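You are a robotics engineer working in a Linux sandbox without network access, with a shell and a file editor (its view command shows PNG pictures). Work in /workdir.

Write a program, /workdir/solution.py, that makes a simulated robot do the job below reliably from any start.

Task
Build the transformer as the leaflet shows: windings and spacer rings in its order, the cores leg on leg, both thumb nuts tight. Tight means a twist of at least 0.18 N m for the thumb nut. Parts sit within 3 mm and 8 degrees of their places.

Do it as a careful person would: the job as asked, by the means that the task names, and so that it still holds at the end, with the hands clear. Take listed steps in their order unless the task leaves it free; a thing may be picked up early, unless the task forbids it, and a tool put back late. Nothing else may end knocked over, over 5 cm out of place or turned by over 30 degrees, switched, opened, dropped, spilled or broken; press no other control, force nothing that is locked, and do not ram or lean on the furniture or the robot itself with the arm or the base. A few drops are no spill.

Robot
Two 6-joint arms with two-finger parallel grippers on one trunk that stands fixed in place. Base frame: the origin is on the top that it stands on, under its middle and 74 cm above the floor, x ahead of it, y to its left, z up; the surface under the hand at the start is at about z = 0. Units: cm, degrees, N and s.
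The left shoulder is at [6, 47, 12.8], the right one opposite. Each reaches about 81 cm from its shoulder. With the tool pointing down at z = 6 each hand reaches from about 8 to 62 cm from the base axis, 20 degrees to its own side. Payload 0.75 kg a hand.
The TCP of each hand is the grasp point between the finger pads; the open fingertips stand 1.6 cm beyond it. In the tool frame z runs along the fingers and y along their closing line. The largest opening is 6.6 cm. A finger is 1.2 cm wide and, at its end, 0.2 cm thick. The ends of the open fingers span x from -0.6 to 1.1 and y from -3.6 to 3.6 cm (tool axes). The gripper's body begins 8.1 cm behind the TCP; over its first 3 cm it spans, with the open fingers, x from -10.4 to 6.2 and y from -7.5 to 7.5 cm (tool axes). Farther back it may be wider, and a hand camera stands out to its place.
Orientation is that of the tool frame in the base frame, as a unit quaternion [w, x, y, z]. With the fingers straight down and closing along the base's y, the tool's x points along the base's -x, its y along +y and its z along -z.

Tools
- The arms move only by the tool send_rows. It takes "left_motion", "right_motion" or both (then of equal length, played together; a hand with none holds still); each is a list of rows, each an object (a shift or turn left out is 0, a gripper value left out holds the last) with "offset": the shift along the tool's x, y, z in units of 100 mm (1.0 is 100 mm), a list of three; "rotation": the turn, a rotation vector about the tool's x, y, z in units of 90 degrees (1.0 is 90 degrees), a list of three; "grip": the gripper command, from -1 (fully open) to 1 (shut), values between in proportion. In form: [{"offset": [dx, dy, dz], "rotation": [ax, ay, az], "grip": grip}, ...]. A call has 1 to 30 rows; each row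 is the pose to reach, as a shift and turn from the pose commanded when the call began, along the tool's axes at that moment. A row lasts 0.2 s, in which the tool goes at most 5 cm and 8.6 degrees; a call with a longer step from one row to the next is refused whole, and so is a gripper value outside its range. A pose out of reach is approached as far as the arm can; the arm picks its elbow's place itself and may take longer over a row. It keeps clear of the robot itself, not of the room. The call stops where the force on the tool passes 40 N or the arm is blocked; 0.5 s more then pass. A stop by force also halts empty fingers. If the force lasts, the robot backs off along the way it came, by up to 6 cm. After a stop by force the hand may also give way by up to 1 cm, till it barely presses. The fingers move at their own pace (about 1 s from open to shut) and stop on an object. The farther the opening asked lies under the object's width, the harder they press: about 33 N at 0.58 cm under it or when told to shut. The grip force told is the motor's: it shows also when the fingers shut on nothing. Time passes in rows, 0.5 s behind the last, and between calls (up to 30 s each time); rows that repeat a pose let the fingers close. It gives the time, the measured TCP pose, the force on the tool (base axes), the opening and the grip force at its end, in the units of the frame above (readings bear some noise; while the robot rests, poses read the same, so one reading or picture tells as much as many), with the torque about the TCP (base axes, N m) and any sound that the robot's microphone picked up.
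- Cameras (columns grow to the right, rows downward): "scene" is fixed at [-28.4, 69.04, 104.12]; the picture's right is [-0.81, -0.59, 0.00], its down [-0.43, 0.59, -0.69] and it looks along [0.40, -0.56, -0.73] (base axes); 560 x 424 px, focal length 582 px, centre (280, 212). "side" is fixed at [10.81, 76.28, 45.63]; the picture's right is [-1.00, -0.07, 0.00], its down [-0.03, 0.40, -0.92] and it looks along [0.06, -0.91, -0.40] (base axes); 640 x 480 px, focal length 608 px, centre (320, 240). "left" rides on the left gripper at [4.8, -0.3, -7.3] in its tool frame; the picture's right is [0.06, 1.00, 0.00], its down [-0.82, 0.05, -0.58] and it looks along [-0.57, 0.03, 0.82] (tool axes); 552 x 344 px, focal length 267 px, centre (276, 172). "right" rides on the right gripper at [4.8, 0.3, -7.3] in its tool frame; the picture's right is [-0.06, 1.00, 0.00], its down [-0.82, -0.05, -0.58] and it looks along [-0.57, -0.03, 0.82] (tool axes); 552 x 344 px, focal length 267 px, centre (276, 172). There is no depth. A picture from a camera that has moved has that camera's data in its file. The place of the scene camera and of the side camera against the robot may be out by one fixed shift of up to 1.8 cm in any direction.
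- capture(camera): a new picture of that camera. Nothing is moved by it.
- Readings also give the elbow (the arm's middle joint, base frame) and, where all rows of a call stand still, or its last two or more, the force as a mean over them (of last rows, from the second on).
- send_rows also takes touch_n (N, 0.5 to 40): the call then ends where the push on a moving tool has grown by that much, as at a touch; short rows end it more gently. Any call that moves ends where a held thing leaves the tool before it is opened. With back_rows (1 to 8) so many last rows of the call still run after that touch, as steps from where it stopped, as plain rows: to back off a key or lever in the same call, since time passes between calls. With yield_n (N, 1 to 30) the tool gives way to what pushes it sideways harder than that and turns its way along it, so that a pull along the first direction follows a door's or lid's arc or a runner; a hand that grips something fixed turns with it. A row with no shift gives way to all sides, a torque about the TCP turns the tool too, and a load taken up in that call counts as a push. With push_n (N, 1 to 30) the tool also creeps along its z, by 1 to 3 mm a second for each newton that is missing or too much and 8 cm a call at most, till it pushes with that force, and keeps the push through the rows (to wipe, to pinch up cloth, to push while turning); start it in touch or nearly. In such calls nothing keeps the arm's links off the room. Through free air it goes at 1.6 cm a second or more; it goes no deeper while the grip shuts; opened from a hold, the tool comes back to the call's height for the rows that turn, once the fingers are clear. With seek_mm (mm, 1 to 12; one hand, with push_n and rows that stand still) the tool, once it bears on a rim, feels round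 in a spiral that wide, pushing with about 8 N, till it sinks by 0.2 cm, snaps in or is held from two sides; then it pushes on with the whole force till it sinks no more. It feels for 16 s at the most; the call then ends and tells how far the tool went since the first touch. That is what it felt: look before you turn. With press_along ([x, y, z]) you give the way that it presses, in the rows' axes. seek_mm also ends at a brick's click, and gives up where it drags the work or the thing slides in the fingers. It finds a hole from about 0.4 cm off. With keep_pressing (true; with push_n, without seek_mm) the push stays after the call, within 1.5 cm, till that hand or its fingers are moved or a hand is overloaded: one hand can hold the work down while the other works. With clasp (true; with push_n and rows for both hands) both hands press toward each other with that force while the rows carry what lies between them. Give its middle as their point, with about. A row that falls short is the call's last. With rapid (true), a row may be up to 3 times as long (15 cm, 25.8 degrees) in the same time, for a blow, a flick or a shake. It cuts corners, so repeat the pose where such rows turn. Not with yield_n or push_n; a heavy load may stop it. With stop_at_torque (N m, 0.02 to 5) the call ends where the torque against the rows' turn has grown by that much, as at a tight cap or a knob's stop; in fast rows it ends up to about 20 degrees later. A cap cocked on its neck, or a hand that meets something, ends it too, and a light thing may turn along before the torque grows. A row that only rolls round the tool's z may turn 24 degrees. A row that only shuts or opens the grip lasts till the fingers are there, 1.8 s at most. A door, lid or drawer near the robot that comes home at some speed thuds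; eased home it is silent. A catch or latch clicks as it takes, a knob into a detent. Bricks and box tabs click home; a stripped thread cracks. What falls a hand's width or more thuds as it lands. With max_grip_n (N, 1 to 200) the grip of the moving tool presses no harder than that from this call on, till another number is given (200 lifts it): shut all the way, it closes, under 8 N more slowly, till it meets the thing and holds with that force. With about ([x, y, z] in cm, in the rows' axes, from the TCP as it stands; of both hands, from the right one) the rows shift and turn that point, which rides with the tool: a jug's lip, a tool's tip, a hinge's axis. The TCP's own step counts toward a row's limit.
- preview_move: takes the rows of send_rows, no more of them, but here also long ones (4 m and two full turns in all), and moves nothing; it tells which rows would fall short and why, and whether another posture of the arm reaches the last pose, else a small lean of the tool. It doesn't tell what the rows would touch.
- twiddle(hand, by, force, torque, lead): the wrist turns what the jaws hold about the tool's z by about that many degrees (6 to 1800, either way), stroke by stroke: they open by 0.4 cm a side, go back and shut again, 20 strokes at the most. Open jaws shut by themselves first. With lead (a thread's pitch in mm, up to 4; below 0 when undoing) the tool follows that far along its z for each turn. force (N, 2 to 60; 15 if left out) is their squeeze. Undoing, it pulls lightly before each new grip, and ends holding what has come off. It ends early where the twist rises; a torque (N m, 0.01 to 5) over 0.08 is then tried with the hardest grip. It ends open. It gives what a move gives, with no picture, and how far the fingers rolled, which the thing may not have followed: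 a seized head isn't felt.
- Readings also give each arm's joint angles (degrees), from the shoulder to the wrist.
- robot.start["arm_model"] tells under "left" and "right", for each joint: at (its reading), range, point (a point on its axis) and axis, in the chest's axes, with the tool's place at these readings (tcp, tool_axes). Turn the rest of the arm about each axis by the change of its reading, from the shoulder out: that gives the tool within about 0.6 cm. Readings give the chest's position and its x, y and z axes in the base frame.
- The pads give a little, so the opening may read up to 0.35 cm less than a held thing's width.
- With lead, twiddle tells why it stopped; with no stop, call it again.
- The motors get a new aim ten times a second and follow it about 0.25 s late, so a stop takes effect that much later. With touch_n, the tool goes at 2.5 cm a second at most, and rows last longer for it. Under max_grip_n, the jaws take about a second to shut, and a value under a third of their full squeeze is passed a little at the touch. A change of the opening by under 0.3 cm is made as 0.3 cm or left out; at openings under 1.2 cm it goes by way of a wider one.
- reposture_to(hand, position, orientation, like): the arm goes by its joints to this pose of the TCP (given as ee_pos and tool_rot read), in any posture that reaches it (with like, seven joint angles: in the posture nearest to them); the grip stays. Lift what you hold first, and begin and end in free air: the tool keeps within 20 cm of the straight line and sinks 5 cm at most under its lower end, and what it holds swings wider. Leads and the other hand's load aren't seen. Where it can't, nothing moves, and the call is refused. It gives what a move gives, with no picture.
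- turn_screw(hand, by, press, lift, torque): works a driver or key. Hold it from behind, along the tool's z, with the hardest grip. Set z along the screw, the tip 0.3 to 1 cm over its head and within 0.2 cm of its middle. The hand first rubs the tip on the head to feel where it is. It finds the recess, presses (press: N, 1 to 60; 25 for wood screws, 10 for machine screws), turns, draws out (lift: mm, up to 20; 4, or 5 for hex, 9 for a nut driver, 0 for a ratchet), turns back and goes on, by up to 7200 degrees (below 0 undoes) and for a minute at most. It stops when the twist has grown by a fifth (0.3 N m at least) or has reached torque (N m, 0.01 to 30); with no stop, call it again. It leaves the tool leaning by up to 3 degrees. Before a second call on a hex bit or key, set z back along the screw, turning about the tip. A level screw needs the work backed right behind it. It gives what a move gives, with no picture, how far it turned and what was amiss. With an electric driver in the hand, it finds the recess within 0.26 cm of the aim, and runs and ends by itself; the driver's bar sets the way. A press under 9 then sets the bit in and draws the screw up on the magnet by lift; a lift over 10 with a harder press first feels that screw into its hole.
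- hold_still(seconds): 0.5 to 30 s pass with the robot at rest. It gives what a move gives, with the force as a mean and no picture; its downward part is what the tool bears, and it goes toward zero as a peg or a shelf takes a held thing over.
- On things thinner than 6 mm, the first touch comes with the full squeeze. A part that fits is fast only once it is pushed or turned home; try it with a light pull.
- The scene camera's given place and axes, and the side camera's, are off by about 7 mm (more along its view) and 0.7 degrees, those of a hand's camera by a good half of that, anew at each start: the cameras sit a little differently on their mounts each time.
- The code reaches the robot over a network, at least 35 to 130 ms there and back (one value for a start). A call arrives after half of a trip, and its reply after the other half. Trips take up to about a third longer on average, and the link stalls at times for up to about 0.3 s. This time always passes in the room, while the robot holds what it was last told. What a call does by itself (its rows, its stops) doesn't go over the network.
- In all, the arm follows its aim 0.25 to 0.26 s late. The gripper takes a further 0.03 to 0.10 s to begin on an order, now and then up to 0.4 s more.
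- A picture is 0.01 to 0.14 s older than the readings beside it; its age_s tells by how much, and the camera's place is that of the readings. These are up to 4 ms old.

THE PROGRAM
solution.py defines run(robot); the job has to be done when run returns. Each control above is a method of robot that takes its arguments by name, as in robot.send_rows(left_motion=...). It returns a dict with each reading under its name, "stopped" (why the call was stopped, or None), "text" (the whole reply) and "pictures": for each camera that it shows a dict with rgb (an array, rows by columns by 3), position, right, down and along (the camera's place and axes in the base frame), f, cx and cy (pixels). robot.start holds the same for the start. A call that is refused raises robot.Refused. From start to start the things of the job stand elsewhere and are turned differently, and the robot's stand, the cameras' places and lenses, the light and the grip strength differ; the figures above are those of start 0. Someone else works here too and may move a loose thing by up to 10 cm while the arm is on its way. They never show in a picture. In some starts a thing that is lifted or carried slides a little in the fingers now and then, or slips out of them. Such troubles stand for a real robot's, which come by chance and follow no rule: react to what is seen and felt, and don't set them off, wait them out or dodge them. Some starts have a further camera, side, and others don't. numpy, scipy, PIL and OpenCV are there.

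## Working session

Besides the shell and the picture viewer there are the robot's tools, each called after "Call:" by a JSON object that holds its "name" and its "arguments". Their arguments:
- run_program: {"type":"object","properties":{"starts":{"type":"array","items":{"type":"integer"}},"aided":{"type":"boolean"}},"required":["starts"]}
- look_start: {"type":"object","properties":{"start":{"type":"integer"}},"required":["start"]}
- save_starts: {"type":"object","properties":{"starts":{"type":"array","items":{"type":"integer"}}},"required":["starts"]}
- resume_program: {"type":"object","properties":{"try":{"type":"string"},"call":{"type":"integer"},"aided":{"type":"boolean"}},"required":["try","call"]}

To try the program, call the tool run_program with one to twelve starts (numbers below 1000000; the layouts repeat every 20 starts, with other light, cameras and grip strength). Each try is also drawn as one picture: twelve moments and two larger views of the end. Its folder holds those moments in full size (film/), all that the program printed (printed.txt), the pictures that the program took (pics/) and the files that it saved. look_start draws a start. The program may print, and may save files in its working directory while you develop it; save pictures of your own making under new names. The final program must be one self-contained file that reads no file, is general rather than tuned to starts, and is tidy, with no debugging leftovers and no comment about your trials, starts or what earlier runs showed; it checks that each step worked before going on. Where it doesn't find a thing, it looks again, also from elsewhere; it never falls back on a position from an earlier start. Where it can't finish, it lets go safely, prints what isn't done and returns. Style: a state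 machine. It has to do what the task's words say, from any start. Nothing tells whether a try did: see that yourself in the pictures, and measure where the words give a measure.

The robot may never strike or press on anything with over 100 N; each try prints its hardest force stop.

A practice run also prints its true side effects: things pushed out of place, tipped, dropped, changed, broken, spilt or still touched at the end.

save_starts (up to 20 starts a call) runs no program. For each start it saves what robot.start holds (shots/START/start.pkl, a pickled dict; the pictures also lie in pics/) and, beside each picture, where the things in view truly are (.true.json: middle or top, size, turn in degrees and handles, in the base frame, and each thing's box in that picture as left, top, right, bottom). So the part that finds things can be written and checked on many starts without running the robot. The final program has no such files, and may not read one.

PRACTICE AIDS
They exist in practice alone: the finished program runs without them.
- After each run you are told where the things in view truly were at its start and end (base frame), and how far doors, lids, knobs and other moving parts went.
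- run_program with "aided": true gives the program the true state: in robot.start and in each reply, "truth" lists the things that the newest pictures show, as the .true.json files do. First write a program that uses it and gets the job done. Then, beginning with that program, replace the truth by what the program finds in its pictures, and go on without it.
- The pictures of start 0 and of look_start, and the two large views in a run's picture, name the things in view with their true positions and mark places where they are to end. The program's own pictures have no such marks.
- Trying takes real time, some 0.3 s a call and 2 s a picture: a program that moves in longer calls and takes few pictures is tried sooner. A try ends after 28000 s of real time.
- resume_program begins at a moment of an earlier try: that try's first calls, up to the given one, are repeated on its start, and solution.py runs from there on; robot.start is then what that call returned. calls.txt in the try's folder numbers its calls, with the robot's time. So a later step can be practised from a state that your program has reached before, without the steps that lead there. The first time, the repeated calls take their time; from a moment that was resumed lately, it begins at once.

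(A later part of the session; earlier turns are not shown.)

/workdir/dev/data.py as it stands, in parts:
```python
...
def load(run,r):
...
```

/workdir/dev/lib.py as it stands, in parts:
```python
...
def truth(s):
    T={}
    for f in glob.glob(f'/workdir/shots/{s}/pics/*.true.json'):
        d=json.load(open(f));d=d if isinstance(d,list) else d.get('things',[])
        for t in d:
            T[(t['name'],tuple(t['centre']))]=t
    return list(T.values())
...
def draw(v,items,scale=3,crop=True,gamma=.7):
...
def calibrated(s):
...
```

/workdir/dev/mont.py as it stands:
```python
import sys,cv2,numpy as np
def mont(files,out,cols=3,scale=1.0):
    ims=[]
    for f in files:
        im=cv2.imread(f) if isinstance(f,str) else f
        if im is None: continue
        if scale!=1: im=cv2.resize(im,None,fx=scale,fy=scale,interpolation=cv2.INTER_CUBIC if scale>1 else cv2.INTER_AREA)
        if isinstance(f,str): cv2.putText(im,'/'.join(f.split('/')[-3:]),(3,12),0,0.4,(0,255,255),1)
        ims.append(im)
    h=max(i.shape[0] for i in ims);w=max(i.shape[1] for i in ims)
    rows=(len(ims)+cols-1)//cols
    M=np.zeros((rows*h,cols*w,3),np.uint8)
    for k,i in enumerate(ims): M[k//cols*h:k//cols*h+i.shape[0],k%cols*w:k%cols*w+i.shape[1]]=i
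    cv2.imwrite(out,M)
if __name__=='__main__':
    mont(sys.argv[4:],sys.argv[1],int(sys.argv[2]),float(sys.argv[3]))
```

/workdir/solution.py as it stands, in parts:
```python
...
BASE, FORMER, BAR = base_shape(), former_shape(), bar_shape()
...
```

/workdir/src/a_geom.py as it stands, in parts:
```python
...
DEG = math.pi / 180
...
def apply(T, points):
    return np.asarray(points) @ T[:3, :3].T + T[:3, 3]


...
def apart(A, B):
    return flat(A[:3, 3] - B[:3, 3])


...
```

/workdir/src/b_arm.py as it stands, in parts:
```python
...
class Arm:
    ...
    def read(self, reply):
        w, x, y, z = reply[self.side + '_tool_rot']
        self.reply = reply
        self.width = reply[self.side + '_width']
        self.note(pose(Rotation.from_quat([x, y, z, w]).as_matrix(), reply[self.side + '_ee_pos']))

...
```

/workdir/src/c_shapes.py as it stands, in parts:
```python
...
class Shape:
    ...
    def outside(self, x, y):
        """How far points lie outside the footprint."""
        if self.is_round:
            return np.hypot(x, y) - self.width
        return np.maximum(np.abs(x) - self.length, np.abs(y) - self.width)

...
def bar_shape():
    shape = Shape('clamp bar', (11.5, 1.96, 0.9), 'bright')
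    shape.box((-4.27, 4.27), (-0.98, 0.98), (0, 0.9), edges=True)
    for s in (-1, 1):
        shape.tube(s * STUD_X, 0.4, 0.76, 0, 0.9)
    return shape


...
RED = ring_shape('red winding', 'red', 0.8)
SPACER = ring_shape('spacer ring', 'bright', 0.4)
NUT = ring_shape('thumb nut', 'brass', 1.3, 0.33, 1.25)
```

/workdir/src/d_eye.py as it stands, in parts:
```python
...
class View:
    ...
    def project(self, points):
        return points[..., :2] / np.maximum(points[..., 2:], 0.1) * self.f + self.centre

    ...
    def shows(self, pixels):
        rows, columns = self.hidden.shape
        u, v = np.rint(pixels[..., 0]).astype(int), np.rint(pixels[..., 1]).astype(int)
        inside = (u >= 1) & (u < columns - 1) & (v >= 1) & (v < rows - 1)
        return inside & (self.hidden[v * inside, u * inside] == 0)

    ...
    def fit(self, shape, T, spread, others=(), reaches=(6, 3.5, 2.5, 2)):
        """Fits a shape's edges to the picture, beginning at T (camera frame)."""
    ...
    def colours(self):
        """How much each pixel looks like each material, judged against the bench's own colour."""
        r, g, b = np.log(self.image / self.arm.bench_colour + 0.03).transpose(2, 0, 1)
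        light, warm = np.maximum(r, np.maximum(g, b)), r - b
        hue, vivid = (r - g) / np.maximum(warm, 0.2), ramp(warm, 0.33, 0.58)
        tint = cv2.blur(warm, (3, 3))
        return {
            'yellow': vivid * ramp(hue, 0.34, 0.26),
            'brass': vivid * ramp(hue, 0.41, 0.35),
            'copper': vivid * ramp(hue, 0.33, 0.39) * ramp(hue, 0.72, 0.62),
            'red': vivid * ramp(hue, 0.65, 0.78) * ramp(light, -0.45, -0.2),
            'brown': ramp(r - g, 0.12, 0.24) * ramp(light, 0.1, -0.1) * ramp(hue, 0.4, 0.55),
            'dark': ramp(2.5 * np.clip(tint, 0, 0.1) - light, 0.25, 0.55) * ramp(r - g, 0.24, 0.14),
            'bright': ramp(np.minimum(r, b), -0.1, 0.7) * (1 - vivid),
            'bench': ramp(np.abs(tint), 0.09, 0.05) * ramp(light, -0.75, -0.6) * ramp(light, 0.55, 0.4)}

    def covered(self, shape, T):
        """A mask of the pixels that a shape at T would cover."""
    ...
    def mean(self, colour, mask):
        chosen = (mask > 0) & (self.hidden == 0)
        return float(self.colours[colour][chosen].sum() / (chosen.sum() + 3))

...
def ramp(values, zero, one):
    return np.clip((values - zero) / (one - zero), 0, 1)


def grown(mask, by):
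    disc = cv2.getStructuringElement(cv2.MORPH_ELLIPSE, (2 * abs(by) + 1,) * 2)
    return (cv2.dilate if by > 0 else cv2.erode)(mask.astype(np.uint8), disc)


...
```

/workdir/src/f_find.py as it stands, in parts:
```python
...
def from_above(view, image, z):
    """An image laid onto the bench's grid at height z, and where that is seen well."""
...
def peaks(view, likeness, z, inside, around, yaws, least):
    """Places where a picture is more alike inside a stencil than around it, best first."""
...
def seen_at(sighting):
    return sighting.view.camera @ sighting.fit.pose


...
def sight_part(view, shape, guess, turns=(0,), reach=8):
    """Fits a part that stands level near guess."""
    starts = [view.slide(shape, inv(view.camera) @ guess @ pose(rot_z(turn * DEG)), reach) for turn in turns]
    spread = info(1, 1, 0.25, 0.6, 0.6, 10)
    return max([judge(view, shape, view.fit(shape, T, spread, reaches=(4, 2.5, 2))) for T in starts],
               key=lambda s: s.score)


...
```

```bash
cd /workdir && cat src/e_calib.py src/f_find.py src/z_dev.py dev/lib.py build.py; cat /tmp/t.py /tmp/r1.py
```

```text
# ---------------------------------------------------------------- calibration

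class Calibration:
    """Finds the arms' joint errors from pictures of things that stand level and still."""

    SPREAD = np.array([1.0, 1.2, 1.2, 3.0, 2.5, 3.0, 0.12, 0.12, 0.15, 0.15]) * DEG

    def __init__(self, arms):
        self.arms, self.marks, self.sightings = arms, [], []

    def new_mark(self, place):
        self.marks.append(place)
        return len(self.marks) - 1

    def add(self, view, shape, fit, mark):
        """Books a fit, trusting it no more than the arm's readings and the shape's sizes deserve."""
        ray = -inv(fit.pose)[:3, 3]
        size, tilt = (0.002, 0.1) if shape is BASE else (0.02, 3.0)
        modes = [np.r_[size * ray, 0, 0, 0]]
        for axis in np.eye(3):
            modes += [np.r_[0.04 * axis, 0, 0, 0], np.r_[np.cross(axis, ray), axis] * 0.08 * DEG,
                      np.r_[0, 0, 0, axis] * tilt * DEG]
        noise = np.array(modes).T @ np.array(modes)
        information = fit.information @ np.linalg.inv(np.eye(6) + noise @ fit.information)
        self.sightings.append((view.arm, view.q, inv(view.arm.mount @ fit.pose), information, mark))

    def solve(self, rounds=2, tolerance=12.0):
        first_mark = 10 * len(self.arms)
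        for _ in range(rounds):
            prior = np.r_[np.tile(self.SPREAD, len(self.arms)) ** -2, np.full(3 * len(self.marks), 1e-2)]
            H = np.diag(prior)
            b = -prior * np.r_[np.concatenate([arm.errors for arm in self.arms]), np.zeros(3 * len(self.marks))]
            for arm, q, seen, information, mark in self.sightings:
                place, true_q = self.marks[mark], q + arm.correction(q)
                error = untwist(seen @ inv(arm.chain.forward(true_q)) @ place)
                joints = -np.kron(np.eye(2), place[:3, :3].T) @ arm.chain.jacobian(true_q, place[:3, 3])
                J = np.c_[joints, (joints * arm.chain.weights(q))[:, 1:5], np.eye(6)[:, [0, 1, 5]]]
                weight = information / (1 + error @ information @ error / tolerance)
                index = np.r_[10 * self.arms.index(arm) + np.arange(10), first_mark + 3 * mark + np.arange(3)]
                H[np.ix_(index, index)] += J.T @ weight @ J
                b[index] -= J.T @ weight @ error
            change = np.linalg.solve(H, b)
            for k, arm in enumerate(self.arms):
                arm.errors = arm.errors + change[10 * k:10 * k + 10]
            for k, (x, y, yaw) in enumerate(change[first_mark:].reshape(-1, 3)):
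                self.marks[k] = self.marks[k] @ pose(rot_z(yaw), (x, y, 0))


# ---------------------------------------------------------------- finding things on the bench

CELL = 0.2
BENCH_X, BENCH_Y = np.arange(-12, 68, CELL), np.arange(-66, 56, CELL)
GRID = np.stack(np.meshgrid(BENCH_X, BENCH_Y, indexing='ij'), -1)
Sighting = collections.namedtuple('Sighting', 'score shape view fit')


def from_above(view, image, z):
    """An image laid onto the bench's grid at height z, and where that is seen well."""
    camera = view.camera
    lens = np.array([[view.f, 0, view.centre[0]], [0, view.f, view.centre[1]], [0, 0, 1]])
    corner = np.array([BENCH_X[0], BENCH_Y[0], z]) - camera[:3, 3]
    warp = lens @ camera[:3, :3].T @ np.c_[[0, CELL, 0], [CELL, 0, 0], corner]
    top, seen = [cv2.warpPerspective(a, warp, GRID.shape[1::-1], flags=cv2.WARP_INVERSE_MAP | cv2.INTER_LINEAR)
                 for a in (image, 1 - view.hidden)]
    steep = (BENCH_X[:, None] - camera[0, 3]) ** 2 + (BENCH_Y - camera[1, 3]) ** 2 < (1.3 * corner[2]) ** 2
    return top, (seen > 0) & steep


def stencil(inside, around, yaw):
    """A filter on the bench's grid: the mean inside a thing less the mean around it."""
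    x, y = np.mgrid[-38:39, -38:39] * CELL
    x, y = np.abs(x * math.cos(yaw) + y * math.sin(yaw)), np.abs(y * math.cos(yaw) - x * math.sin(yaw))
    inner, outer = inside(x, y), around(x, y)
    return (inner / inner.sum() - outer / outer.sum()).astype(np.float32)


def peaks(view, likeness, z, inside, around, yaws, least):
    """Places where a picture is more alike inside a stencil than around it, best first."""
    top, seen = from_above(view, likeness, z)
    if not seen.any():
        return []
    j, i, columns, rows = cv2.boundingRect(seen.astype(np.uint8))
    window = np.s_[i:i + rows, j:j + columns]
    top = (top * seen)[window]
    scores = [cv2.filter2D(top, -1, stencil(inside, around, yaw), borderType=cv2.BORDER_CONSTANT) for yaw in yaws]
    best, turn = np.max(scores, axis=0), np.argmax(scores, axis=0)
    found = np.argwhere((best > least) & (best == cv2.dilate(best, np.ones((15, 15), np.uint8))))
    return sorted([(best[a, b], pose(rot_z(yaws[turn[a, b]]), (*GRID[window][a, b], 0))) for a, b in found],
                  key=lambda peak: -peak[0])


def within(x, y, length, width):
    return (x < length) & (y < width)


def base_guesses(view):
    """The base gives itself away by the thin dark frame of its pocket."""
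    light = np.log(view.image.mean(2) + 10)
    grooves = np.clip(cv2.morphologyEx(light, cv2.MORPH_BLACKHAT, np.ones((11, 11), np.uint8)), 0, 0.8) / 0.8
    return peaks(view, grooves, 1.05, lambda x, y: within(x, y, 3.5, 1.6) & ~within(x, y, 3.0, 1.1),
                 lambda x, y: within(x, y, 2.5, 0.7) | within(x, y, 4.8, 3.0) & ~within(x, y, 4.0, 2.1),
                 np.arange(0, 180, 7.5) * DEG, 0.25)


def sight_base(view, guess):
    """Fits the base in a picture whose camera may still be some degrees off."""
    start = view.slide(BASE, inv(view.camera) @ guess, 8)
    fits = [view.fit(BASE, start @ pose(rot_y(a * DEG) @ rot_x(b * DEG)), info(1, 1, 2, 5, 5, 6), reaches=(8, 5, 3, 2, 2))
            for a, b in ((0, 0), (4, 0), (-4, 0), (0, 4), (0, -4))]
    fit = max(fits, key=lambda f: f.support)
    return Sighting(fit.support * min(1.0, fit.amount / 120), BASE, view, fit)


def find_base(views):
    """All good sightings of the base in these pictures, best first."""
    guesses = sorted([(score, view, guess) for view in views for score, guess in base_guesses(view)],
                     key=lambda item: -item[0])
    found = sorted([sight_base(view, guess) for _, view, guess in guesses[:10]], key=lambda s: -s.score)
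    return [s for s in found if s.score > 0.87 and apart(seen_at(s), seen_at(found[0])) < 9]


def seen_at(sighting):
    return sighting.view.camera @ sighting.fit.pose


def levelled(T, z=0.0):
    return pose(rot_z(yaw_of(T)), (T[0, 3], T[1, 3], z))


def alike(shape, fit, T):
    """The same fit, turned about the shape's own axis as near to T as its symmetry allows."""
    turn = yaw_of(inv(fit.pose) @ T)
    spin = rot_z(turn if shape.is_round else turn - wrap(turn, math.pi))
    both = np.kron(np.eye(2), spin)
    return fit._replace(pose=fit.pose @ pose(spin), information=both.T @ fit.information @ both)


def bench_colour(views):
    middle = (GRID[..., 0] > 12) & (GRID[..., 0] < 40) & (np.abs(GRID[..., 1]) < 28)
    tops = [from_above(view, view.image, 0) for view in views]
    return np.median(np.vstack([top[seen & middle] for top, seen in tops]), axis=0)


def judge(view, shape, fit):
    """Scores a fit by its edges, the colours within and around it, and how much of it is in sight."""
    if fit.amount == 0:
        return Sighting(0.0, shape, view, fit)
    mask = view.covered(shape, fit.pose)
    core = grown(mask, -1) if grown(mask, -1).sum() > 0.3 * mask.sum() else mask
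    band = grown(mask, 5) - grown(mask, 2)
    colour = view.mean(shape.colour, core)
    if (view.camera @ fit.pose)[2, 3] > REST_TOP / 2:
        backdrop = ramp(colour - view.mean(shape.colour, band), 0, 0.3)
    else:
        backdrop = ramp(view.mean('bench', band), 0.2, 0.8)
    sight = view.shows(view.project(apply(fit.pose, shape.points))).mean()
    return Sighting(float(fit.support * ramp(colour, 0.1, 0.55) * backdrop * ramp(sight, 0.2, 0.85)), shape, view, fit)


def sight_part(view, shape, guess, turns=(0,), reach=8):
    """Fits a part that stands level near guess."""
    starts = [view.slide(shape, inv(view.camera) @ guess @ pose(rot_z(turn * DEG)), reach) for turn in turns]
    spread = info(1, 1, 0.25, 0.6, 0.6, 10)
    return max([judge(view, shape, view.fit(shape, T, spread, reaches=(4, 2.5, 2))) for T in starts],
               key=lambda s: s.score)


def part_sightings(view, shape, z):
    """Everything in a picture that looks like this part, standing at height z amid bare bench."""
    wall = shape.width - (shape.bore or -1)
    yaws = [0.0] if shape.is_round else np.arange(0, 180, 60 / shape.length) * DEG
    guesses = peaks(view, view.colours[shape.colour], z + 0.6 * shape.height,
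                    lambda x, y: (shape.outside(x, y) < 0) & (shape.outside(x, y) > -wall),
                    lambda x, y: (np.abs(shape.outside(x, y) - 0.9) < 0.5) | (shape.outside(x, y) < -wall - 0.4),
                    yaws, 0.2)
    circle = np.linspace(0, 2 * math.pi, 40, endpoint=False)
    found = []
    for _, guess in guesses[:12]:
        around = np.vstack([np.c_[np.cos(circle) * (shape.length + gap), np.sin(circle) * (shape.width + gap), 0 * circle]
                            for gap in ((3, 4.5) if z else (1.5, 2.5))])
        pixels = view.project(apply(inv(view.camera) @ guess, around))
        bare = sample(view.colours['bench'], pixels[None])[0][view.shows(pixels)]
        if bare.sum() > (0.2 if z else 0.5) * len(bare):
            turns = (0,) if shape.is_round else (0, -7, 7) if shape is BAR else (0, -18, 18, -36, 36)
            found.append(sight_part(view, shape, at_height(guess, z), turns))
    return [s for s in found if s.score > 0.35]
import pickle, time, os
LOG = []
np.set_printoptions(precision=2, suppress=True, linewidth=200)
def say(*a):
    with open('log.txt', 'a') as f: print(*a, file=f)
def log_move(arm, reply, cut, astray):
    if cut or astray: say('   !', arm.side, 'astray' if astray else '', [l for l in reply['text'].split('\n') if 'reach' in l or 'stopped' in l])
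def save_log():
    pickle.dump(LOG, open('log.pkl', 'wb'))
import glob,pickle,sys,json,os,time
sys.path.insert(0,'/workdir/dev')
for f in sorted(glob.glob('/workdir/src/*.py')): exec(compile(open(f).read(),f,'exec'))
from mont import mont
def say(*a): print(*a)
def truth(s):
    T={}
    for f in glob.glob(f'/workdir/shots/{s}/pics/*.true.json'):
        d=json.load(open(f));d=d if isinstance(d,list) else d.get('things',[])
        for t in d:
            T[(t['name'],tuple(t['centre']))]=t
    return list(T.values())
def survey(s):
    L=pickle.load(open(glob.glob(f'/workdir/runs/01[67]_start{s}/log.pkl')[0],'rb'))
    class Rb: start=L[0]
    arms={k:Arm(Rb,k) for k in('left','right')};V=[]
    for k,A in arms.items():
        W=[];M=[]
        for e in L[1:]:
            if e['side']==k: A.read(e['reply']);W.append(View(e['p'],A));M.append(inv(A.reading)@camera_pose(e['p']))
        A.mount=M[0]@twist(np.mean([untwist(inv(M[0])@m) for m in M],0));A.mount=find_mount(W)
        V+=[v.hide_fingers() for v in W]
    return list(arms.values()),V
def draw(v,items,scale=3,crop=True,gamma=.7):
    im=cv2.resize(((v.rgb[:,:,::-1]/255.)**gamma*255).astype(np.uint8),None,fx=scale,fy=scale,interpolation=cv2.INTER_CUBIC);A=[]
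    for k,(sh,T,*o) in enumerate(items):
        E=v.edges(sh,T,o[0] if o else ())
        for p in E.pixels: cv2.circle(im,tuple(np.rint(((p+.5)*scale-.5)*16).astype(int)),int(5*scale),[(0,255,0),(255,0,255),(255,255,0)][k%3],-1,cv2.LINE_AA,4)
        A.append(E.pixels)
    A=np.vstack(A) if A else []
    if crop and len(A):
        a=np.maximum((A.min(0)-12)*scale,0).astype(int);b=((A.max(0)+12)*scale).astype(int);im=im[a[1]:b[1],a[0]:b[0]]
    return im
def calibrated(s):
    f=f'/workdir/dev/cal{s}.pkl';arms,V=survey(s)
    for a in arms: a.bench_colour=bench_colour([v for v in V if v.arm is a])
    if os.path.exists(f):
        E,B=pickle.load(open(f,'rb'))
        for a,e in zip(arms,E):a.errors=e
        return arms,V,B
    F=find_base(V);C=Calibration(arms);m=C.new_mark(levelled(seen_at(F[0])))
    for x in F: C.add(x.view,BASE,alike(BASE,x.fit,inv(x.view.camera)@C.marks[m]),m)
    C.solve(3,1e4);C.solve(4)
    pickle.dump(([a.errors for a in arms],C.marks[m]),open(f,'wb'));return arms,V,C.marks[m]
NAMES={'coil former':FORMER,'copper winding':COPPER,'taped winding':TAPED,'red winding':RED,'spacer ring':SPACER,'thumb nut':NUT,'clamp bar':BAR}
def true_parts(s):
    out=[]
    for t in truth(s):
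        sh=(UPPER_CORE if t['tilt']>90 else LOWER_CORE) if t['name']=='ferrite core' else NAMES.get(t['name'])
        if sh: out.append((sh,pose(rot_z(t['yaw']*DEG),[*t['centre'][:2],1.4 if sh in(RED,SPACER) else 0])))
    return out
import sys,glob,re
# usage: build.py [final] [extra file]
final='final' in sys.argv
out=''
for f in sorted(glob.glob('src/*.py')):
    if final and 'z_dev' in f: continue
    out+=open(f).read()
for f in sys.argv[1:]:
    if f.endswith('.py'): out+='\n\n'+open(f).read()
if final: out=''.join(l for l in out.splitlines(True) if '#DEV' not in l)
open('solution.py','w').write(out.rstrip()+'\n')
compile(out,'solution.py','exec');print(len(out.splitlines()),'lines')
exec(open('/workdir/dev/lib.py').read())
for s in map(int,sys.argv[1:]):
    arms,V,B=calibrated(s);t0=time.time();TP=true_parts(s);line='%d'%s
    for sh,z in ((LOWER_CORE,0),(UPPER_CORE,0),(FORMER,0),(COPPER,0),(TAPED,0),(RED,1.4),(SPACER,1.4),(BAR,0),(NUT,0)):
        S=sorted([x for v in V for x in part_sightings(v,sh,z)],key=lambda x:-x.score);G=[]
        for x in S:
            for g in G:
                if apart(seen_at(x),seen_at(g[0]))<2.5: g.append(x);break
            else: G.append([x])
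        line+=' |'+sh.name[:3]
        for g in G[:3 if sh in(NUT,SPACER) else 2]:
            ok=any(t is sh and apart(T,seen_at(g[0]))<2.5 for t,T in TP)
            line+=' %s%s%.2f/%.2f'%('+' if ok else '' if not TP else '-','' if ok else '%d,%d:'%tuple(seen_at(g[0])[:2,3]),g[0].score,g[1].score if len(g)>1 else 0,)
    print(line,'%.0fs'%(time.time()-t0),flush=True)
def aimed(camera, forward, yaw=0.0):
    T = hand_pose((0,0,0), yaw, 13*DEG - forward)
    return shifted(T, camera - T[:3,:3] @ [4.8,0,-7.3])
def run(robot):
    L=Arm(robot,'left');R=Arm(robot,'right')
    LOG.append(robot.start)
    for A in (L,R): A.move(hand_pose([34,40*A.chain.sign,26]))
    for A,y in ((L,15),(R,-24)):
        for x,t in ((30,52),(28,44),(26,36),(24,28),(22,20),(21,12),(20,4)):
            G=aimed(np.array([x,y,36.]),math.atan2(t-x,36))
            say(A.side,G[:3,3],A.reaches(G),A.chain.inverse(G)/DEG)
            A.move(G,step=4)
            LOG.append(dict(side=A.side,reply=A.reply,p=robot.capture(camera=A.side)['pictures'][A.side]))
        A.move(hand_pose([34,40*A.chain.sign,26]))
    save_log()
```

View /workdir/start0/pics/000_scene.png

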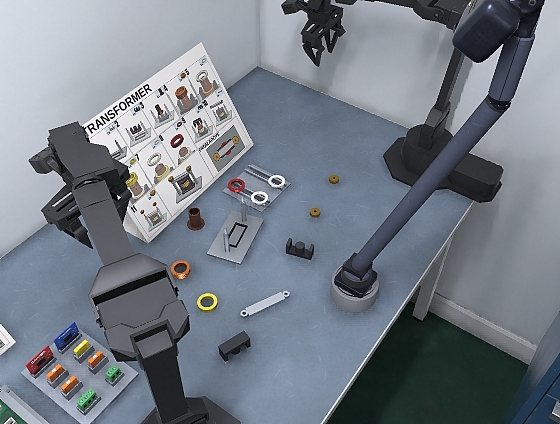

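```bash
cd /workdir && ls runs shots shots/1 shots/1/pics runs/016_start1 runs/016_start1/film && python3 -c "
exec(open('dev/lib.py').read())
for t in truth(1): print(t)
"
```

```text
runs:
002_start1
003_start12
004_start12
005_start4
006_start17
007_start10
007_start2
007_start9
008_start4
009_start4
010_start4
011_start4
012_start4
013_start4
014_start4
014_start5
015_start11
015_start4
016_start0
016_start1
016_start10
016_start11
016_start2
016_start3
016_start4
016_start5
016_start6
016_start7
016_start8
016_start9
017_start12
017_start13
017_start14
017_start15
017_start16
017_start17
017_start18
017_start19

runs/016_start1:
calls.txt
film
film.png
log.pkl
log.txt
pics
printed.txt
solution.py

runs/016_start1/film:
00_0s.png
01_0s.png
02_7s.png
03_7s.png
04_13s.png
05_13s.png
06_19s.png
07_19s.png
08_25s.png
09_25s.png
10_28s.png
11_28s.png

shots:
0
1
10
11
12
13
14
15
16
17
18
19
2
3
4
5
6
7
8
9

shots/1:
pics
start.pkl

shots/1/pics:
000_left.json
000_left.png
000_left.true.json
000_right.json
000_right.png
000_right.true.json
000_scene.json
000_scene.png
000_scene.true.json
000_side.json
000_side.png
000_side.true.json
{'name': 'transformer base', 'centre': [29.0, -0.3, 4.4], 'size': [14.4, 8.4, 8.8], 'yaw': -29.0, 'tilt': 0, 'foot_top_z': [0.0, 8.8], 'box': [127, 0, 232, 52]}
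{'name': 'ferrite core', 'centre': [16.7, -9.3, 1.6], 'size': [6.0, 2.2, 3.1], 'yaw': 105.0, 'tilt': 0, 'foot_top_z': [0.0, 3.1]}
{'name': 'ferrite core', 'centre': [25.9, 17.8, 1.6], 'size': [6.0, 2.2, 3.1], 'yaw': -76.0, 'tilt': 180, 'foot_top_z': [0.0, 3.1]}
{'name': 'coil former', 'centre': [26.9, -13.2, 2.2], 'size': [4.2, 4.2, 4.4], 'yaw': 43.0, 'tilt': 0, 'foot_top_z': [0.0, 4.4]}
{'name': 'copper winding', 'centre': [39.5, -15.9, 0.7], 'size': [4.2, 4.2, 1.4], 'yaw': 83.0, 'tilt': 0, 'foot_top_z': [0.0, 1.4], 'box': [30, 37, 82, 82]}
{'name': 'spacer ring', 'centre': [32.7, -24.9, 1.6], 'size': [4.2, 4.2, 0.4], 'yaw': -90.0, 'tilt': 0, 'foot_top_z': [1.4, 1.8]}
{'name': 'taped winding', 'centre': [12.0, 8.1, 0.6], 'size': [4.2, 4.2, 1.1], 'yaw': 105.0, 'tilt': 0, 'foot_top_z': [0.0, 1.1]}
{'name': 'spacer ring', 'centre': [32.7, -32.1, 1.6], 'size': [4.2, 4.2, 0.4], 'yaw': -90.0, 'tilt': 0, 'foot_top_z': [1.4, 1.8]}
{'name': 'red winding', 'centre': [39.9, -24.9, 1.8], 'size': [4.2, 4.2, 0.8], 'yaw': -90.0, 'tilt': 0, 'foot_top_z': [1.4, 2.2]}
{'name': 'clamp bar', 'centre': [17.3, -20.0, 0.5], 'size': [11.5, 2.0, 0.9], 'yaw': -116.0, 'tilt': 0, 'foot_top_z': [0.0, 0.9]}
{'name': 'thumb nut', 'centre': [32.7, -43.1, 0.7], 'size': [2.6, 2.6, 1.3], 'yaw': -119.0, 'tilt': 0, 'foot_top_z': [0.0, 1.3]}
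{'name': 'thumb nut', 'centre': [17.9, -33.4, 0.7], 'size': [2.6, 2.6, 1.3], 'yaw': 39.0, 'tilt': 0, 'foot_top_z': [0.0, 1.3]}
{'name': 'ribbed parts rest', 'centre': [36.3, -28.5, 0.7], 'size': [12.4, 12.4, 1.4], 'yaw': -90.0, 'tilt': 0, 'foot_top_z': [0.0, 1.4], 'box': [0, 57, 12, 82]}
{'name': 'yellow fuse', 'centre': [34.9, 29.0, 2.6], 'size': [2.9, 0.8, 3.4], 'yaw': -90.0, 'tilt': 2, 'foot_top_z': [0.9, 4.3], 'box': [480, 51, 524, 69]}
{'name': 'orange fuse', 'centre': [30.9, 29.0, 2.6], 'size': [2.9, 0.8, 3.4], 'yaw': -90.0, 'tilt': 2, 'foot_top_z': [0.9, 4.3], 'box': [504, 4, 552, 21]}
{'name': 'control card', 'centre': [39.3, 29.0, 3.2], 'size': [5.2, 0.9, 4.6], 'yaw': -90.0, 'tilt': 0, 'foot_top_z': [0.9, 5.5], 'box': [447, 91, 515, 113]}
```

```bash
cd /workdir && export OMP_NUM_THREADS=1 OPENBLAS_NUM_THREADS=1 && cat > /tmp/b.py <<'E'
exec(open('/workdir/dev/lib.py').read())
ims=[]
for s in range(20):
    arms,V,B=calibrated(s);shape=BAR;R=[]
    for v in V:
        yaws=np.arange(0,180,10)*DEG
        for sc,g in peaks(v,v.colours['bright'],.5,lambda x,y:shape.outside(x,y)<0,lambda x,y:np.abs(shape.outside(x,y)-.9)<.5,yaws,.1)[:8]:
            if apart(g,B)<6: continue
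            x=sight_part(v,shape,g,(0,-7,7))
            if x.fit.amount==0: continue
            m=v.covered(shape,x.fit.pose);band=grown(m,5)-grown(m,2)
            sight=v.shows(v.project(apply(x.fit.pose,shape.points))).mean()
            R.append((x.fit.support*ramp(sight,.2,.85)*v.mean('bench',band),sc,x.fit.support,v.mean('bright',grown(m,-1)),v.mean('bench',band),v.mean('bench',grown(m,-1)),sight,x))
    R.sort(key=lambda r:-r[0]);out=[];line='%d'%s
    for r in R:
        if all(apart(seen_at(r[-1]),seen_at(o[-1]))>3 for o in out): out.append(r)
    for r in out[:2]: line+=' | %d,%d pk %.2f sup %.2f col %.2f band %.2f in %.2f see %.2f'%(*seen_at(r[-1])[:2,3],*r[1:-1])
    print(line,flush=True);x=out[0][-1];ims.append(draw(x.view,[(BAR,x.fit.pose)],2))
pickle.dump(ims,open('/tmp/ims.pkl','wb'))
E
python3 /tmp/b.py; cat dev/mont.py
```

```text
0 | 13,13 pk 0.54 sup 0.97 col 0.84 band 0.99 in 0.00 see 1.00 | 28,7 pk 0.31 sup 0.74 col 0.58 band 0.70 in 0.14 see 1.00
1 | 18,-20 pk 0.68 sup 1.00 col 0.85 band 1.00 in 0.00 see 1.00 | 50,4 pk 0.37 sup 0.70 col 0.48 band 0.60 in 0.00 see 0.87
2 | 12,-2 pk 0.53 sup 0.94 col 0.75 band 1.00 in 0.01 see 1.00 | 43,51 pk 0.35 sup 0.72 col 0.35 band 0.74 in 0.41 see 0.81
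3 | 18,-25 pk 0.54 sup 1.00 col 0.71 band 0.99 in 0.00 see 1.00 | 50,35 pk 0.21 sup 0.53 col 0.26 band 0.91 in 0.55 see 0.86
4 | 32,-25 pk 0.41 sup 0.99 col 0.55 band 1.00 in 0.00 see 1.00 | 44,19 pk 0.58 sup 0.74 col 0.63 band 0.78 in 0.00 see 0.81
5 | 30,26 pk 0.27 sup 0.64 col 0.32 band 0.80 in 0.40 see 1.00 | 49,40 pk 0.34 sup 0.70 col 0.31 band 0.70 in 0.38 see 1.00
6 | 8,13 pk 0.58 sup 0.93 col 0.90 band 1.00 in 0.06 see 1.00 | 19,47 pk 0.38 sup 0.67 col 0.47 band 0.75 in 0.49 see 0.99
7 | 24,-21 pk 0.52 sup 1.00 col 0.64 band 0.99 in 0.00 see 1.00 | 53,50 pk 0.36 sup 0.64 col 0.39 band 0.79 in 0.21 see 0.98
8 | 10,-6 pk 0.59 sup 0.95 col 0.84 band 1.00 in 0.00 see 1.00 | 48,42 pk 0.33 sup 0.66 col 0.32 band 0.74 in 0.19 see 1.00
9 | 10,-19 pk 0.52 sup 0.67 col 0.75 band 0.99 in 0.03 see 1.00 | 21,-19 pk 0.30 sup 0.70 col 0.37 band 0.88 in 0.32 see 0.70
10 | 13,-23 pk 0.60 sup 0.96 col 0.78 band 0.98 in 0.00 see 1.00 | 29,-22 pk 0.16 sup 0.76 col 0.24 band 0.63 in 0.13 see 1.00
11 | 40,-33 pk 0.29 sup 0.78 col 0.32 band 0.99 in 0.01 see 1.00 | 24,46 pk 0.37 sup 0.75 col 0.46 band 0.75 in 0.06 see 0.94
12 | 48,-31 pk 0.25 sup 0.96 col 0.25 band 0.99 in 0.11 see 1.00 | 32,-19 pk 0.17 sup 0.69 col 0.16 band 0.70 in 0.54 see 1.00
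13 | 24,-26 pk 0.48 sup 1.00 col 0.64 band 0.99 in 0.00 see 1.00 | 29,37 pk 0.29 sup 0.70 col 0.40 band 0.77 in 0.12 see 1.00
14 | 11,-14 pk 0.47 sup 0.93 col 0.62 band 0.99 in 0.00 see 0.78 | 34,-4 pk 0.16 sup 0.57 col 0.19 band 0.78 in 0.21 see 0.78
15 | 24,-45 pk 0.31 sup 0.95 col 0.30 band 1.00 in 0.06 see 1.00 | 48,47 pk 0.39 sup 0.74 col 0.55 band 0.65 in 0.24 see 1.00
16 | 19,-19 pk 0.69 sup 1.00 col 0.92 band 0.99 in 0.00 see 1.00 | 48,47 pk 0.43 sup 0.75 col 0.51 band 0.75 in 0.16 see 1.00
17 | 34,-33 pk 0.28 sup 0.98 col 0.33 band 0.99 in 0.00 see 1.00 | 40,36 pk 0.22 sup 0.70 col 0.24 band 0.86 in 0.56 see 0.91
18 | 39,-28 pk 0.36 sup 0.76 col 0.39 band 0.99 in 0.07 see 1.00 | 35,-20 pk 0.19 sup 0.78 col 0.23 band 0.79 in 0.43 see 1.00
19 | 15,-13 pk 0.35 sup 0.90 col 0.36 band 1.00 in 0.08 see 0.90 | 29,43 pk 0.36 sup 0.78 col 0.63 band 0.77 in 0.06 see 1.00
import sys,cv2,numpy as np
def mont(files,out,cols=3,scale=1.0):
    ims=[]
    for f in files:
        im=cv2.imread(f) if isinstance(f,str) else f
        if im is None: continue
        if scale!=1: im=cv2.resize(im,None,fx=scale,fy=scale,interpolation=cv2.INTER_CUBIC if scale>1 else cv2.INTER_AREA)
        if isinstance(f,str): cv2.putText(im,'/'.join(f.split('/')[-3:]),(3,12),0,0.4,(0,255,255),1)
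        ims.append(im)
    h=max(i.shape[0] for i in ims);w=max(i.shape[1] for i in ims)
    rows=(len(ims)+cols-1)//cols
    M=np.zeros((rows*h,cols*w,3),np.uint8)
    for k,i in enumerate(ims): M[k//cols*h:k//cols*h+i.shape[0],k%cols*w:k%cols*w+i.shape[1]]=i
    cv2.imwrite(out,M)
if __name__=='__main__':
    mont(sys.argv[4:],sys.argv[1],int(sys.argv[2]),float(sys.argv[3]))
```

```bash
cd /workdir && export OMP_NUM_THREADS=1 OPENBLAS_NUM_THREADS=1 && cat > /tmp/b2.py <<'E'
exec(open('/workdir/dev/lib.py').read())
ims=pickle.load(open('/tmp/ims.pkl','rb'))
print([t['centre'] for t in truth(9) if t['name']=='clamp bar'])
arms,V,B=calibrated(5)
a=[cv2.resize(v.rgb[:130,:,::-1],None,fx=1.2,fy=1.2) for v in V]
mont(a,'/tmp/a.png',2)
mont([ims[k] for k in (9,11,12,15,17,18,19,14)],'/tmp/b.png',4)
E
python3 /tmp/b2.py
```

```text
[[10.1, -19.7, 0.5]]
```

View /tmp/a.png

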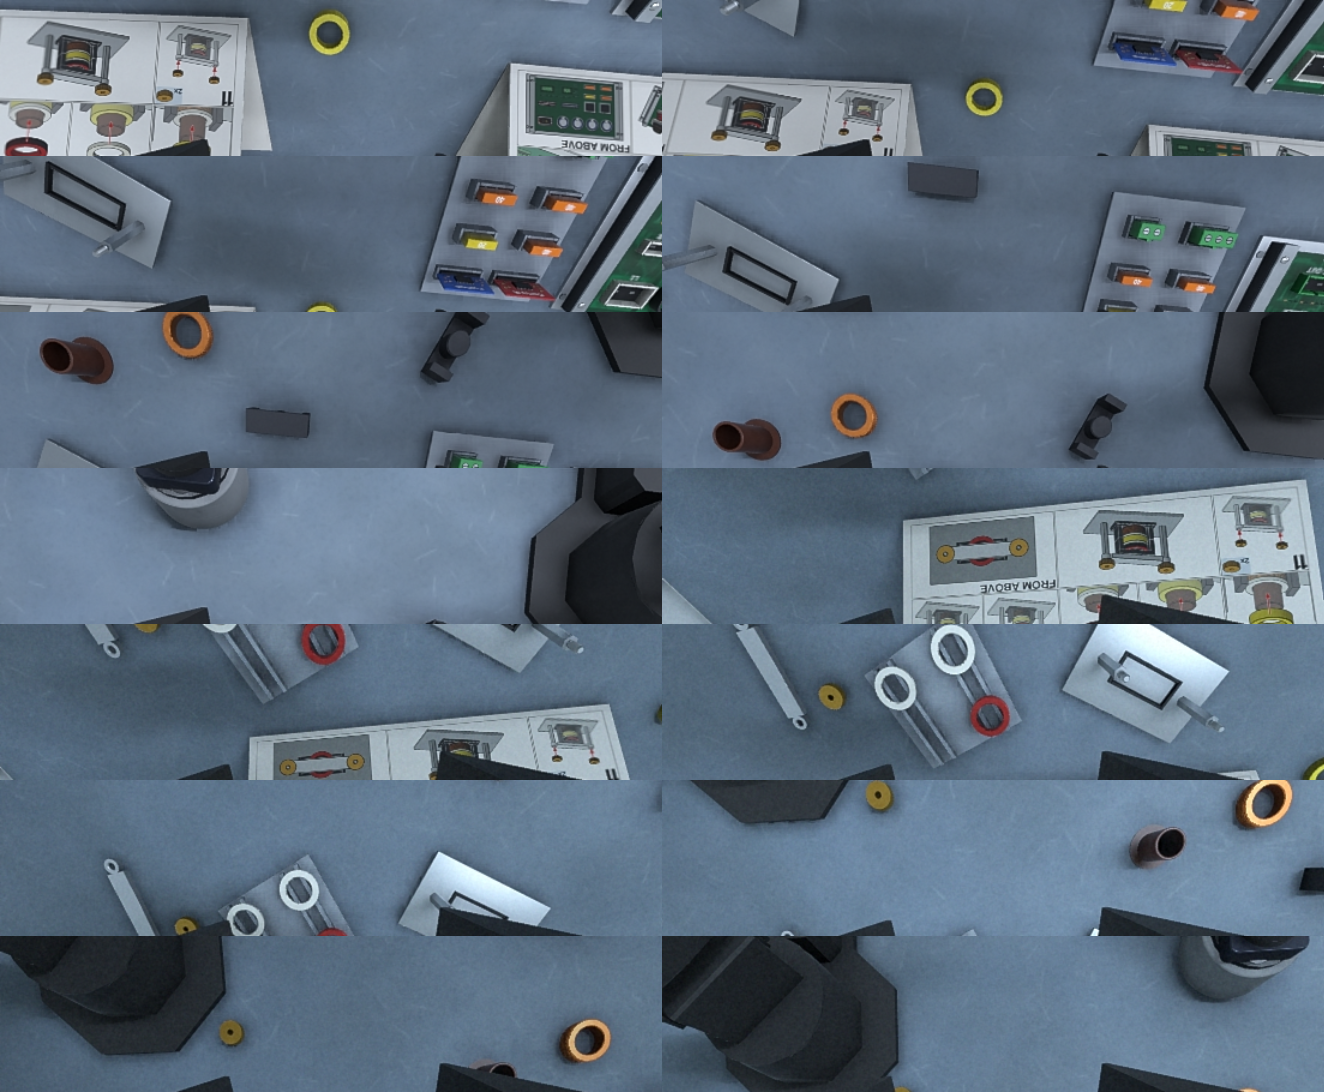

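View /tmp/b.png

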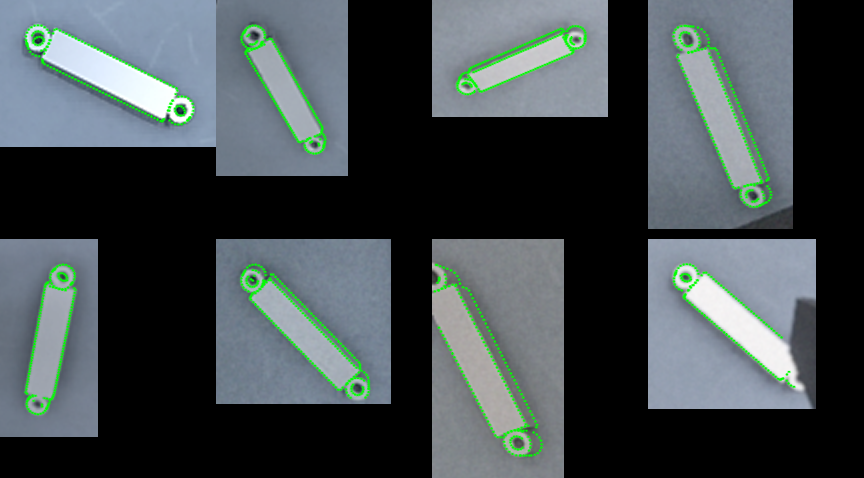

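```bash
cd /workdir && export OMP_NUM_THREADS=1 OPENBLAS_NUM_THREADS=1 && python3 - <<'E'
import re
p='src/d_eye.py';s=open(p).read()
s=s.replace("""        tint = cv2.blur(warm, (3, 3))
        return {""","""        tint = cv2.blur(warm, (3, 3))
        bench = ramp(np.abs(tint), 0.08, 0.045) * ramp(light, -0.75, -0.6) * ramp(light, 0.55, 0.4)
        return {""")
s=s.replace("""            'bright': ramp(np.minimum(r, b), -0.1, 0.7) * (1 - vivid),
            'bench': ramp(np.abs(tint), 0.09, 0.05) * ramp(light, -0.75, -0.6) * ramp(light, 0.55, 0.4)}""",
"""            'white': ramp(np.minimum(r, b), -0.1, 0.7) * (1 - vivid),
            'steel': ramp(light, -0.25, 0.1) * (1 - bench) * (1 - vivid),
            'bench': bench}""")
open(p,'w').write(s)
p='src/c_shapes.py';s=open(p).read()
s=s.replace("(11.5, 1.96, 0.9), 'bright'","(11.5, 1.96, 0.9), 'steel'").replace("'spacer ring', 'bright'","'spacer ring', 'white'")
open(p,'w').write(s)
p='src/f_find.py';s=open(p).read()
s=s.replace("backdrop = ramp(view.mean('bench', band), 0.2, 0.8)","backdrop = ramp(view.mean('bench', band), 0.3, 0.92)")
open(p,'w').write(s)
E
(python3 /tmp/t.py 0 1 2 3 4 5 6 7 8 9 > /tmp/o1 &  python3 /tmp/t.py 10 11 12 13 14 15 16 17 18 19 > /tmp/o2; wait; cat /tmp/o1 /tmp/o2 | sed 's/|low.*|red/|red/')
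```

```text
0 |red 40,-10:0.94/0.87 51,-16:0.42/0.39 |spa 32,-10:1.00/1.00 32,-17:1.00/1.00 |cla 13,13:0.97/0.97 49,51:0.60/0.00 |thu 21,-27:1.00/1.00 19,-14:0.88/0.84 17s
1 |red +0.98/0.97 -52,-23:0.50/0.48 |spa +1.00/1.00 +1.00/1.00 -28,43:0.46/0.00 |cla +1.00/1.00 -61,35:0.66/0.00 |thu +0.98/0.96 +0.97/0.90 17s
2 |red +0.90/0.87 |spa +1.00/1.00 +1.00/1.00 |cla +0.95/0.89 -19,43:0.60/0.38 |thu +1.00/0.99 +0.91/0.91 16s
3 |red +0.95/0.95 -52,-27:0.41/0.38 |spa +1.00/1.00 +1.00/1.00 -27,44:0.52/0.49 |cla +1.00/0.99 -30,-10:0.64/0.00 |thu +1.00/0.94 +1.00/0.41 18s
4 |red 36,-1:0.89/0.83 |spa 29,-9:1.00/0.89 29,-2:0.98/0.96 61,27:0.39/0.00 |cla 32,-25:0.99/0.99 34,-10:0.60/0.00 |thu 20,-6:0.98/0.95 24,-25:0.87/0.84 17s
5 |red 38,-26:0.96/0.95 52,-27:0.53/0.42 |spa 31,-29:1.00/1.00 34,-35:1.00/0.95 28,43:0.52/0.39 |cla 33,-48:0.99/0.80 60,35:0.69/0.68 |thu 14,-36:1.00/0.97 35,-43:0.96/0.56 19s
6 |red +0.91/0.84 -34,-11:0.85/0.85 |spa -25,-17:1.00/1.00 +0.87/0.84 -27,-9:0.73/0.42 |cla +0.91/0.71 -28,-19:0.51/0.47 |thu -47,-17:0.96/0.92 +0.89/0.87 -29,46:0.35/0.00 20s
7 |red +0.93/0.90 |spa +1.00/1.00 +1.00/1.00 |cla +1.00/1.00 -53,50:0.48/0.42 |thu +0.99/0.83 +0.97/0.92 18s
8 |red +0.96/0.95 |spa +1.00/0.97 +1.00/1.00 |cla +0.95/0.86 -23,34:0.64/0.00 |thu +1.00/0.96 +0.97/0.39 18s
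9 |red +0.90/0.83 |spa +1.00/0.87 +1.00/1.00 |cla -47,54:0.78/0.00 +0.71/0.66 |thu +1.00/1.00 +0.97/0.93 17s
10 |red +0.95/0.94 -44,-17:0.38/0.00 |spa +1.00/1.00 +1.00/1.00 |cla +0.97/0.96 -29,-2:0.61/0.00 |thu +1.00/1.00 +0.93/0.77 18s
11 |red 35,-13:0.95/0.94 49,2:0.44/0.42 |spa 29,-11:1.00/0.94 26,-17:1.00/1.00 |cla 40,-33:0.87/0.78 53,37:0.64/0.49 |thu 29,0:1.00/0.81 36,6:1.00/0.99 36,4:0.74/0.00 20s
12 |red +0.84/0.83 |spa +1.00/1.00 +1.00/1.00 -45,27:0.48/0.00 |cla +0.96/0.95 -26,2:0.62/0.00 |thu +1.00/0.99 +0.96/0.95 20s
13 |red 44,-19:0.93/0.93 56,-27:0.64/0.56 |spa 37,-26:1.00/1.00 37,-19:1.00/1.00 |cla 24,-26:1.00/1.00 57,6:0.63/0.00 |thu 45,-36:0.96/0.94 31,-30:0.95/0.92 20s
14 |red 35,-18:0.91/0.89 |spa 28,-26:1.00/1.00 28,-19:1.00/1.00 22,48:0.36/0.00 |cla 11,-14:0.84/0.62 19,38:0.57/0.00 |thu 34,-38:0.93/0.73 17,-24:0.85/0.80 17s
15 |red +0.89/0.89 -50,-20:0.53/0.44 |spa +1.00/1.00 +1.00/1.00 -26,48:0.53/0.40 |cla +0.95/0.94 -52,11:0.64/0.40 |thu +1.00/0.94 +1.00/0.99 21s
16 |red 38,-18:0.95/0.93 |spa 34,-27:1.00/1.00 32,-20:1.00/1.00 26,48:0.39/0.00 |cla 19,-19:1.00/0.99 23,38:0.75/0.48 |thu 9,-4:0.88/0.84 9,-22:0.84/0.84 19s
17 |red +0.85/0.83 -57,-13:0.40/0.00 |spa +1.00/0.85 +1.00/1.00 -52,16:0.54/0.00 |cla +0.98/0.98 -31,0:0.61/0.00 |thu +0.95/0.79 +0.50/0.42 18s
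18 |red 39,-11:0.93/0.89 |spa 32,-18:1.00/1.00 31,-11:1.00/0.99 49,26:0.48/0.00 |cla 39,-28:0.74/0.73 53,29:0.58/0.57 |thu 20,-24:0.96/0.95 5,-7:0.85/0.53 18s
19 |red +0.94/0.94 |spa +1.00/1.00 +1.00/1.00 -32,53:0.55/0.00 |cla +0.91/0.77 -23,-2:0.66/0.00 |thu +0.96/0.94 +0.93/0.86 20s
```

```bash
cd /workdir && export OMP_NUM_THREADS=1 OPENBLAS_NUM_THREADS=1 && cat > /tmp/m.py <<'E'
exec(open('/workdir/dev/lib.py').read())
ims=[]
for s in map(int,sys.argv[1:]):
    arms,V,B=calibrated(s)
    bare=np.zeros(GRID.shape[:2]);pale=bare.copy();n=bare.copy();rgb=np.zeros(GRID.shape[:2]+(3,));w=bare.copy()
    for v in V:
        top,seen=from_above(v,np.dstack([v.colours['bench'],v.colours['steel'],v.colours['white']]).astype(np.float32),0)
        bare=np.maximum(bare,cv2.blur(top[...,0],(3,3))*seen);pale+=top[...,1]*seen;n+=seen
    im=np.dstack([bare*255,(n>0)*60,pale/np.maximum(n,1)*255*(bare<.5)]).astype(np.uint8)[::-1,::-1]
    ims.append(cv2.resize(im,None,fx=.75,fy=.75,interpolation=cv2.INTER_AREA))
mont(ims,'/tmp/a.png',3)
E
python3 /tmp/m.py 0 1 4 5 6 9 11 12 13 15 17 18
```

```text
(no output)
```

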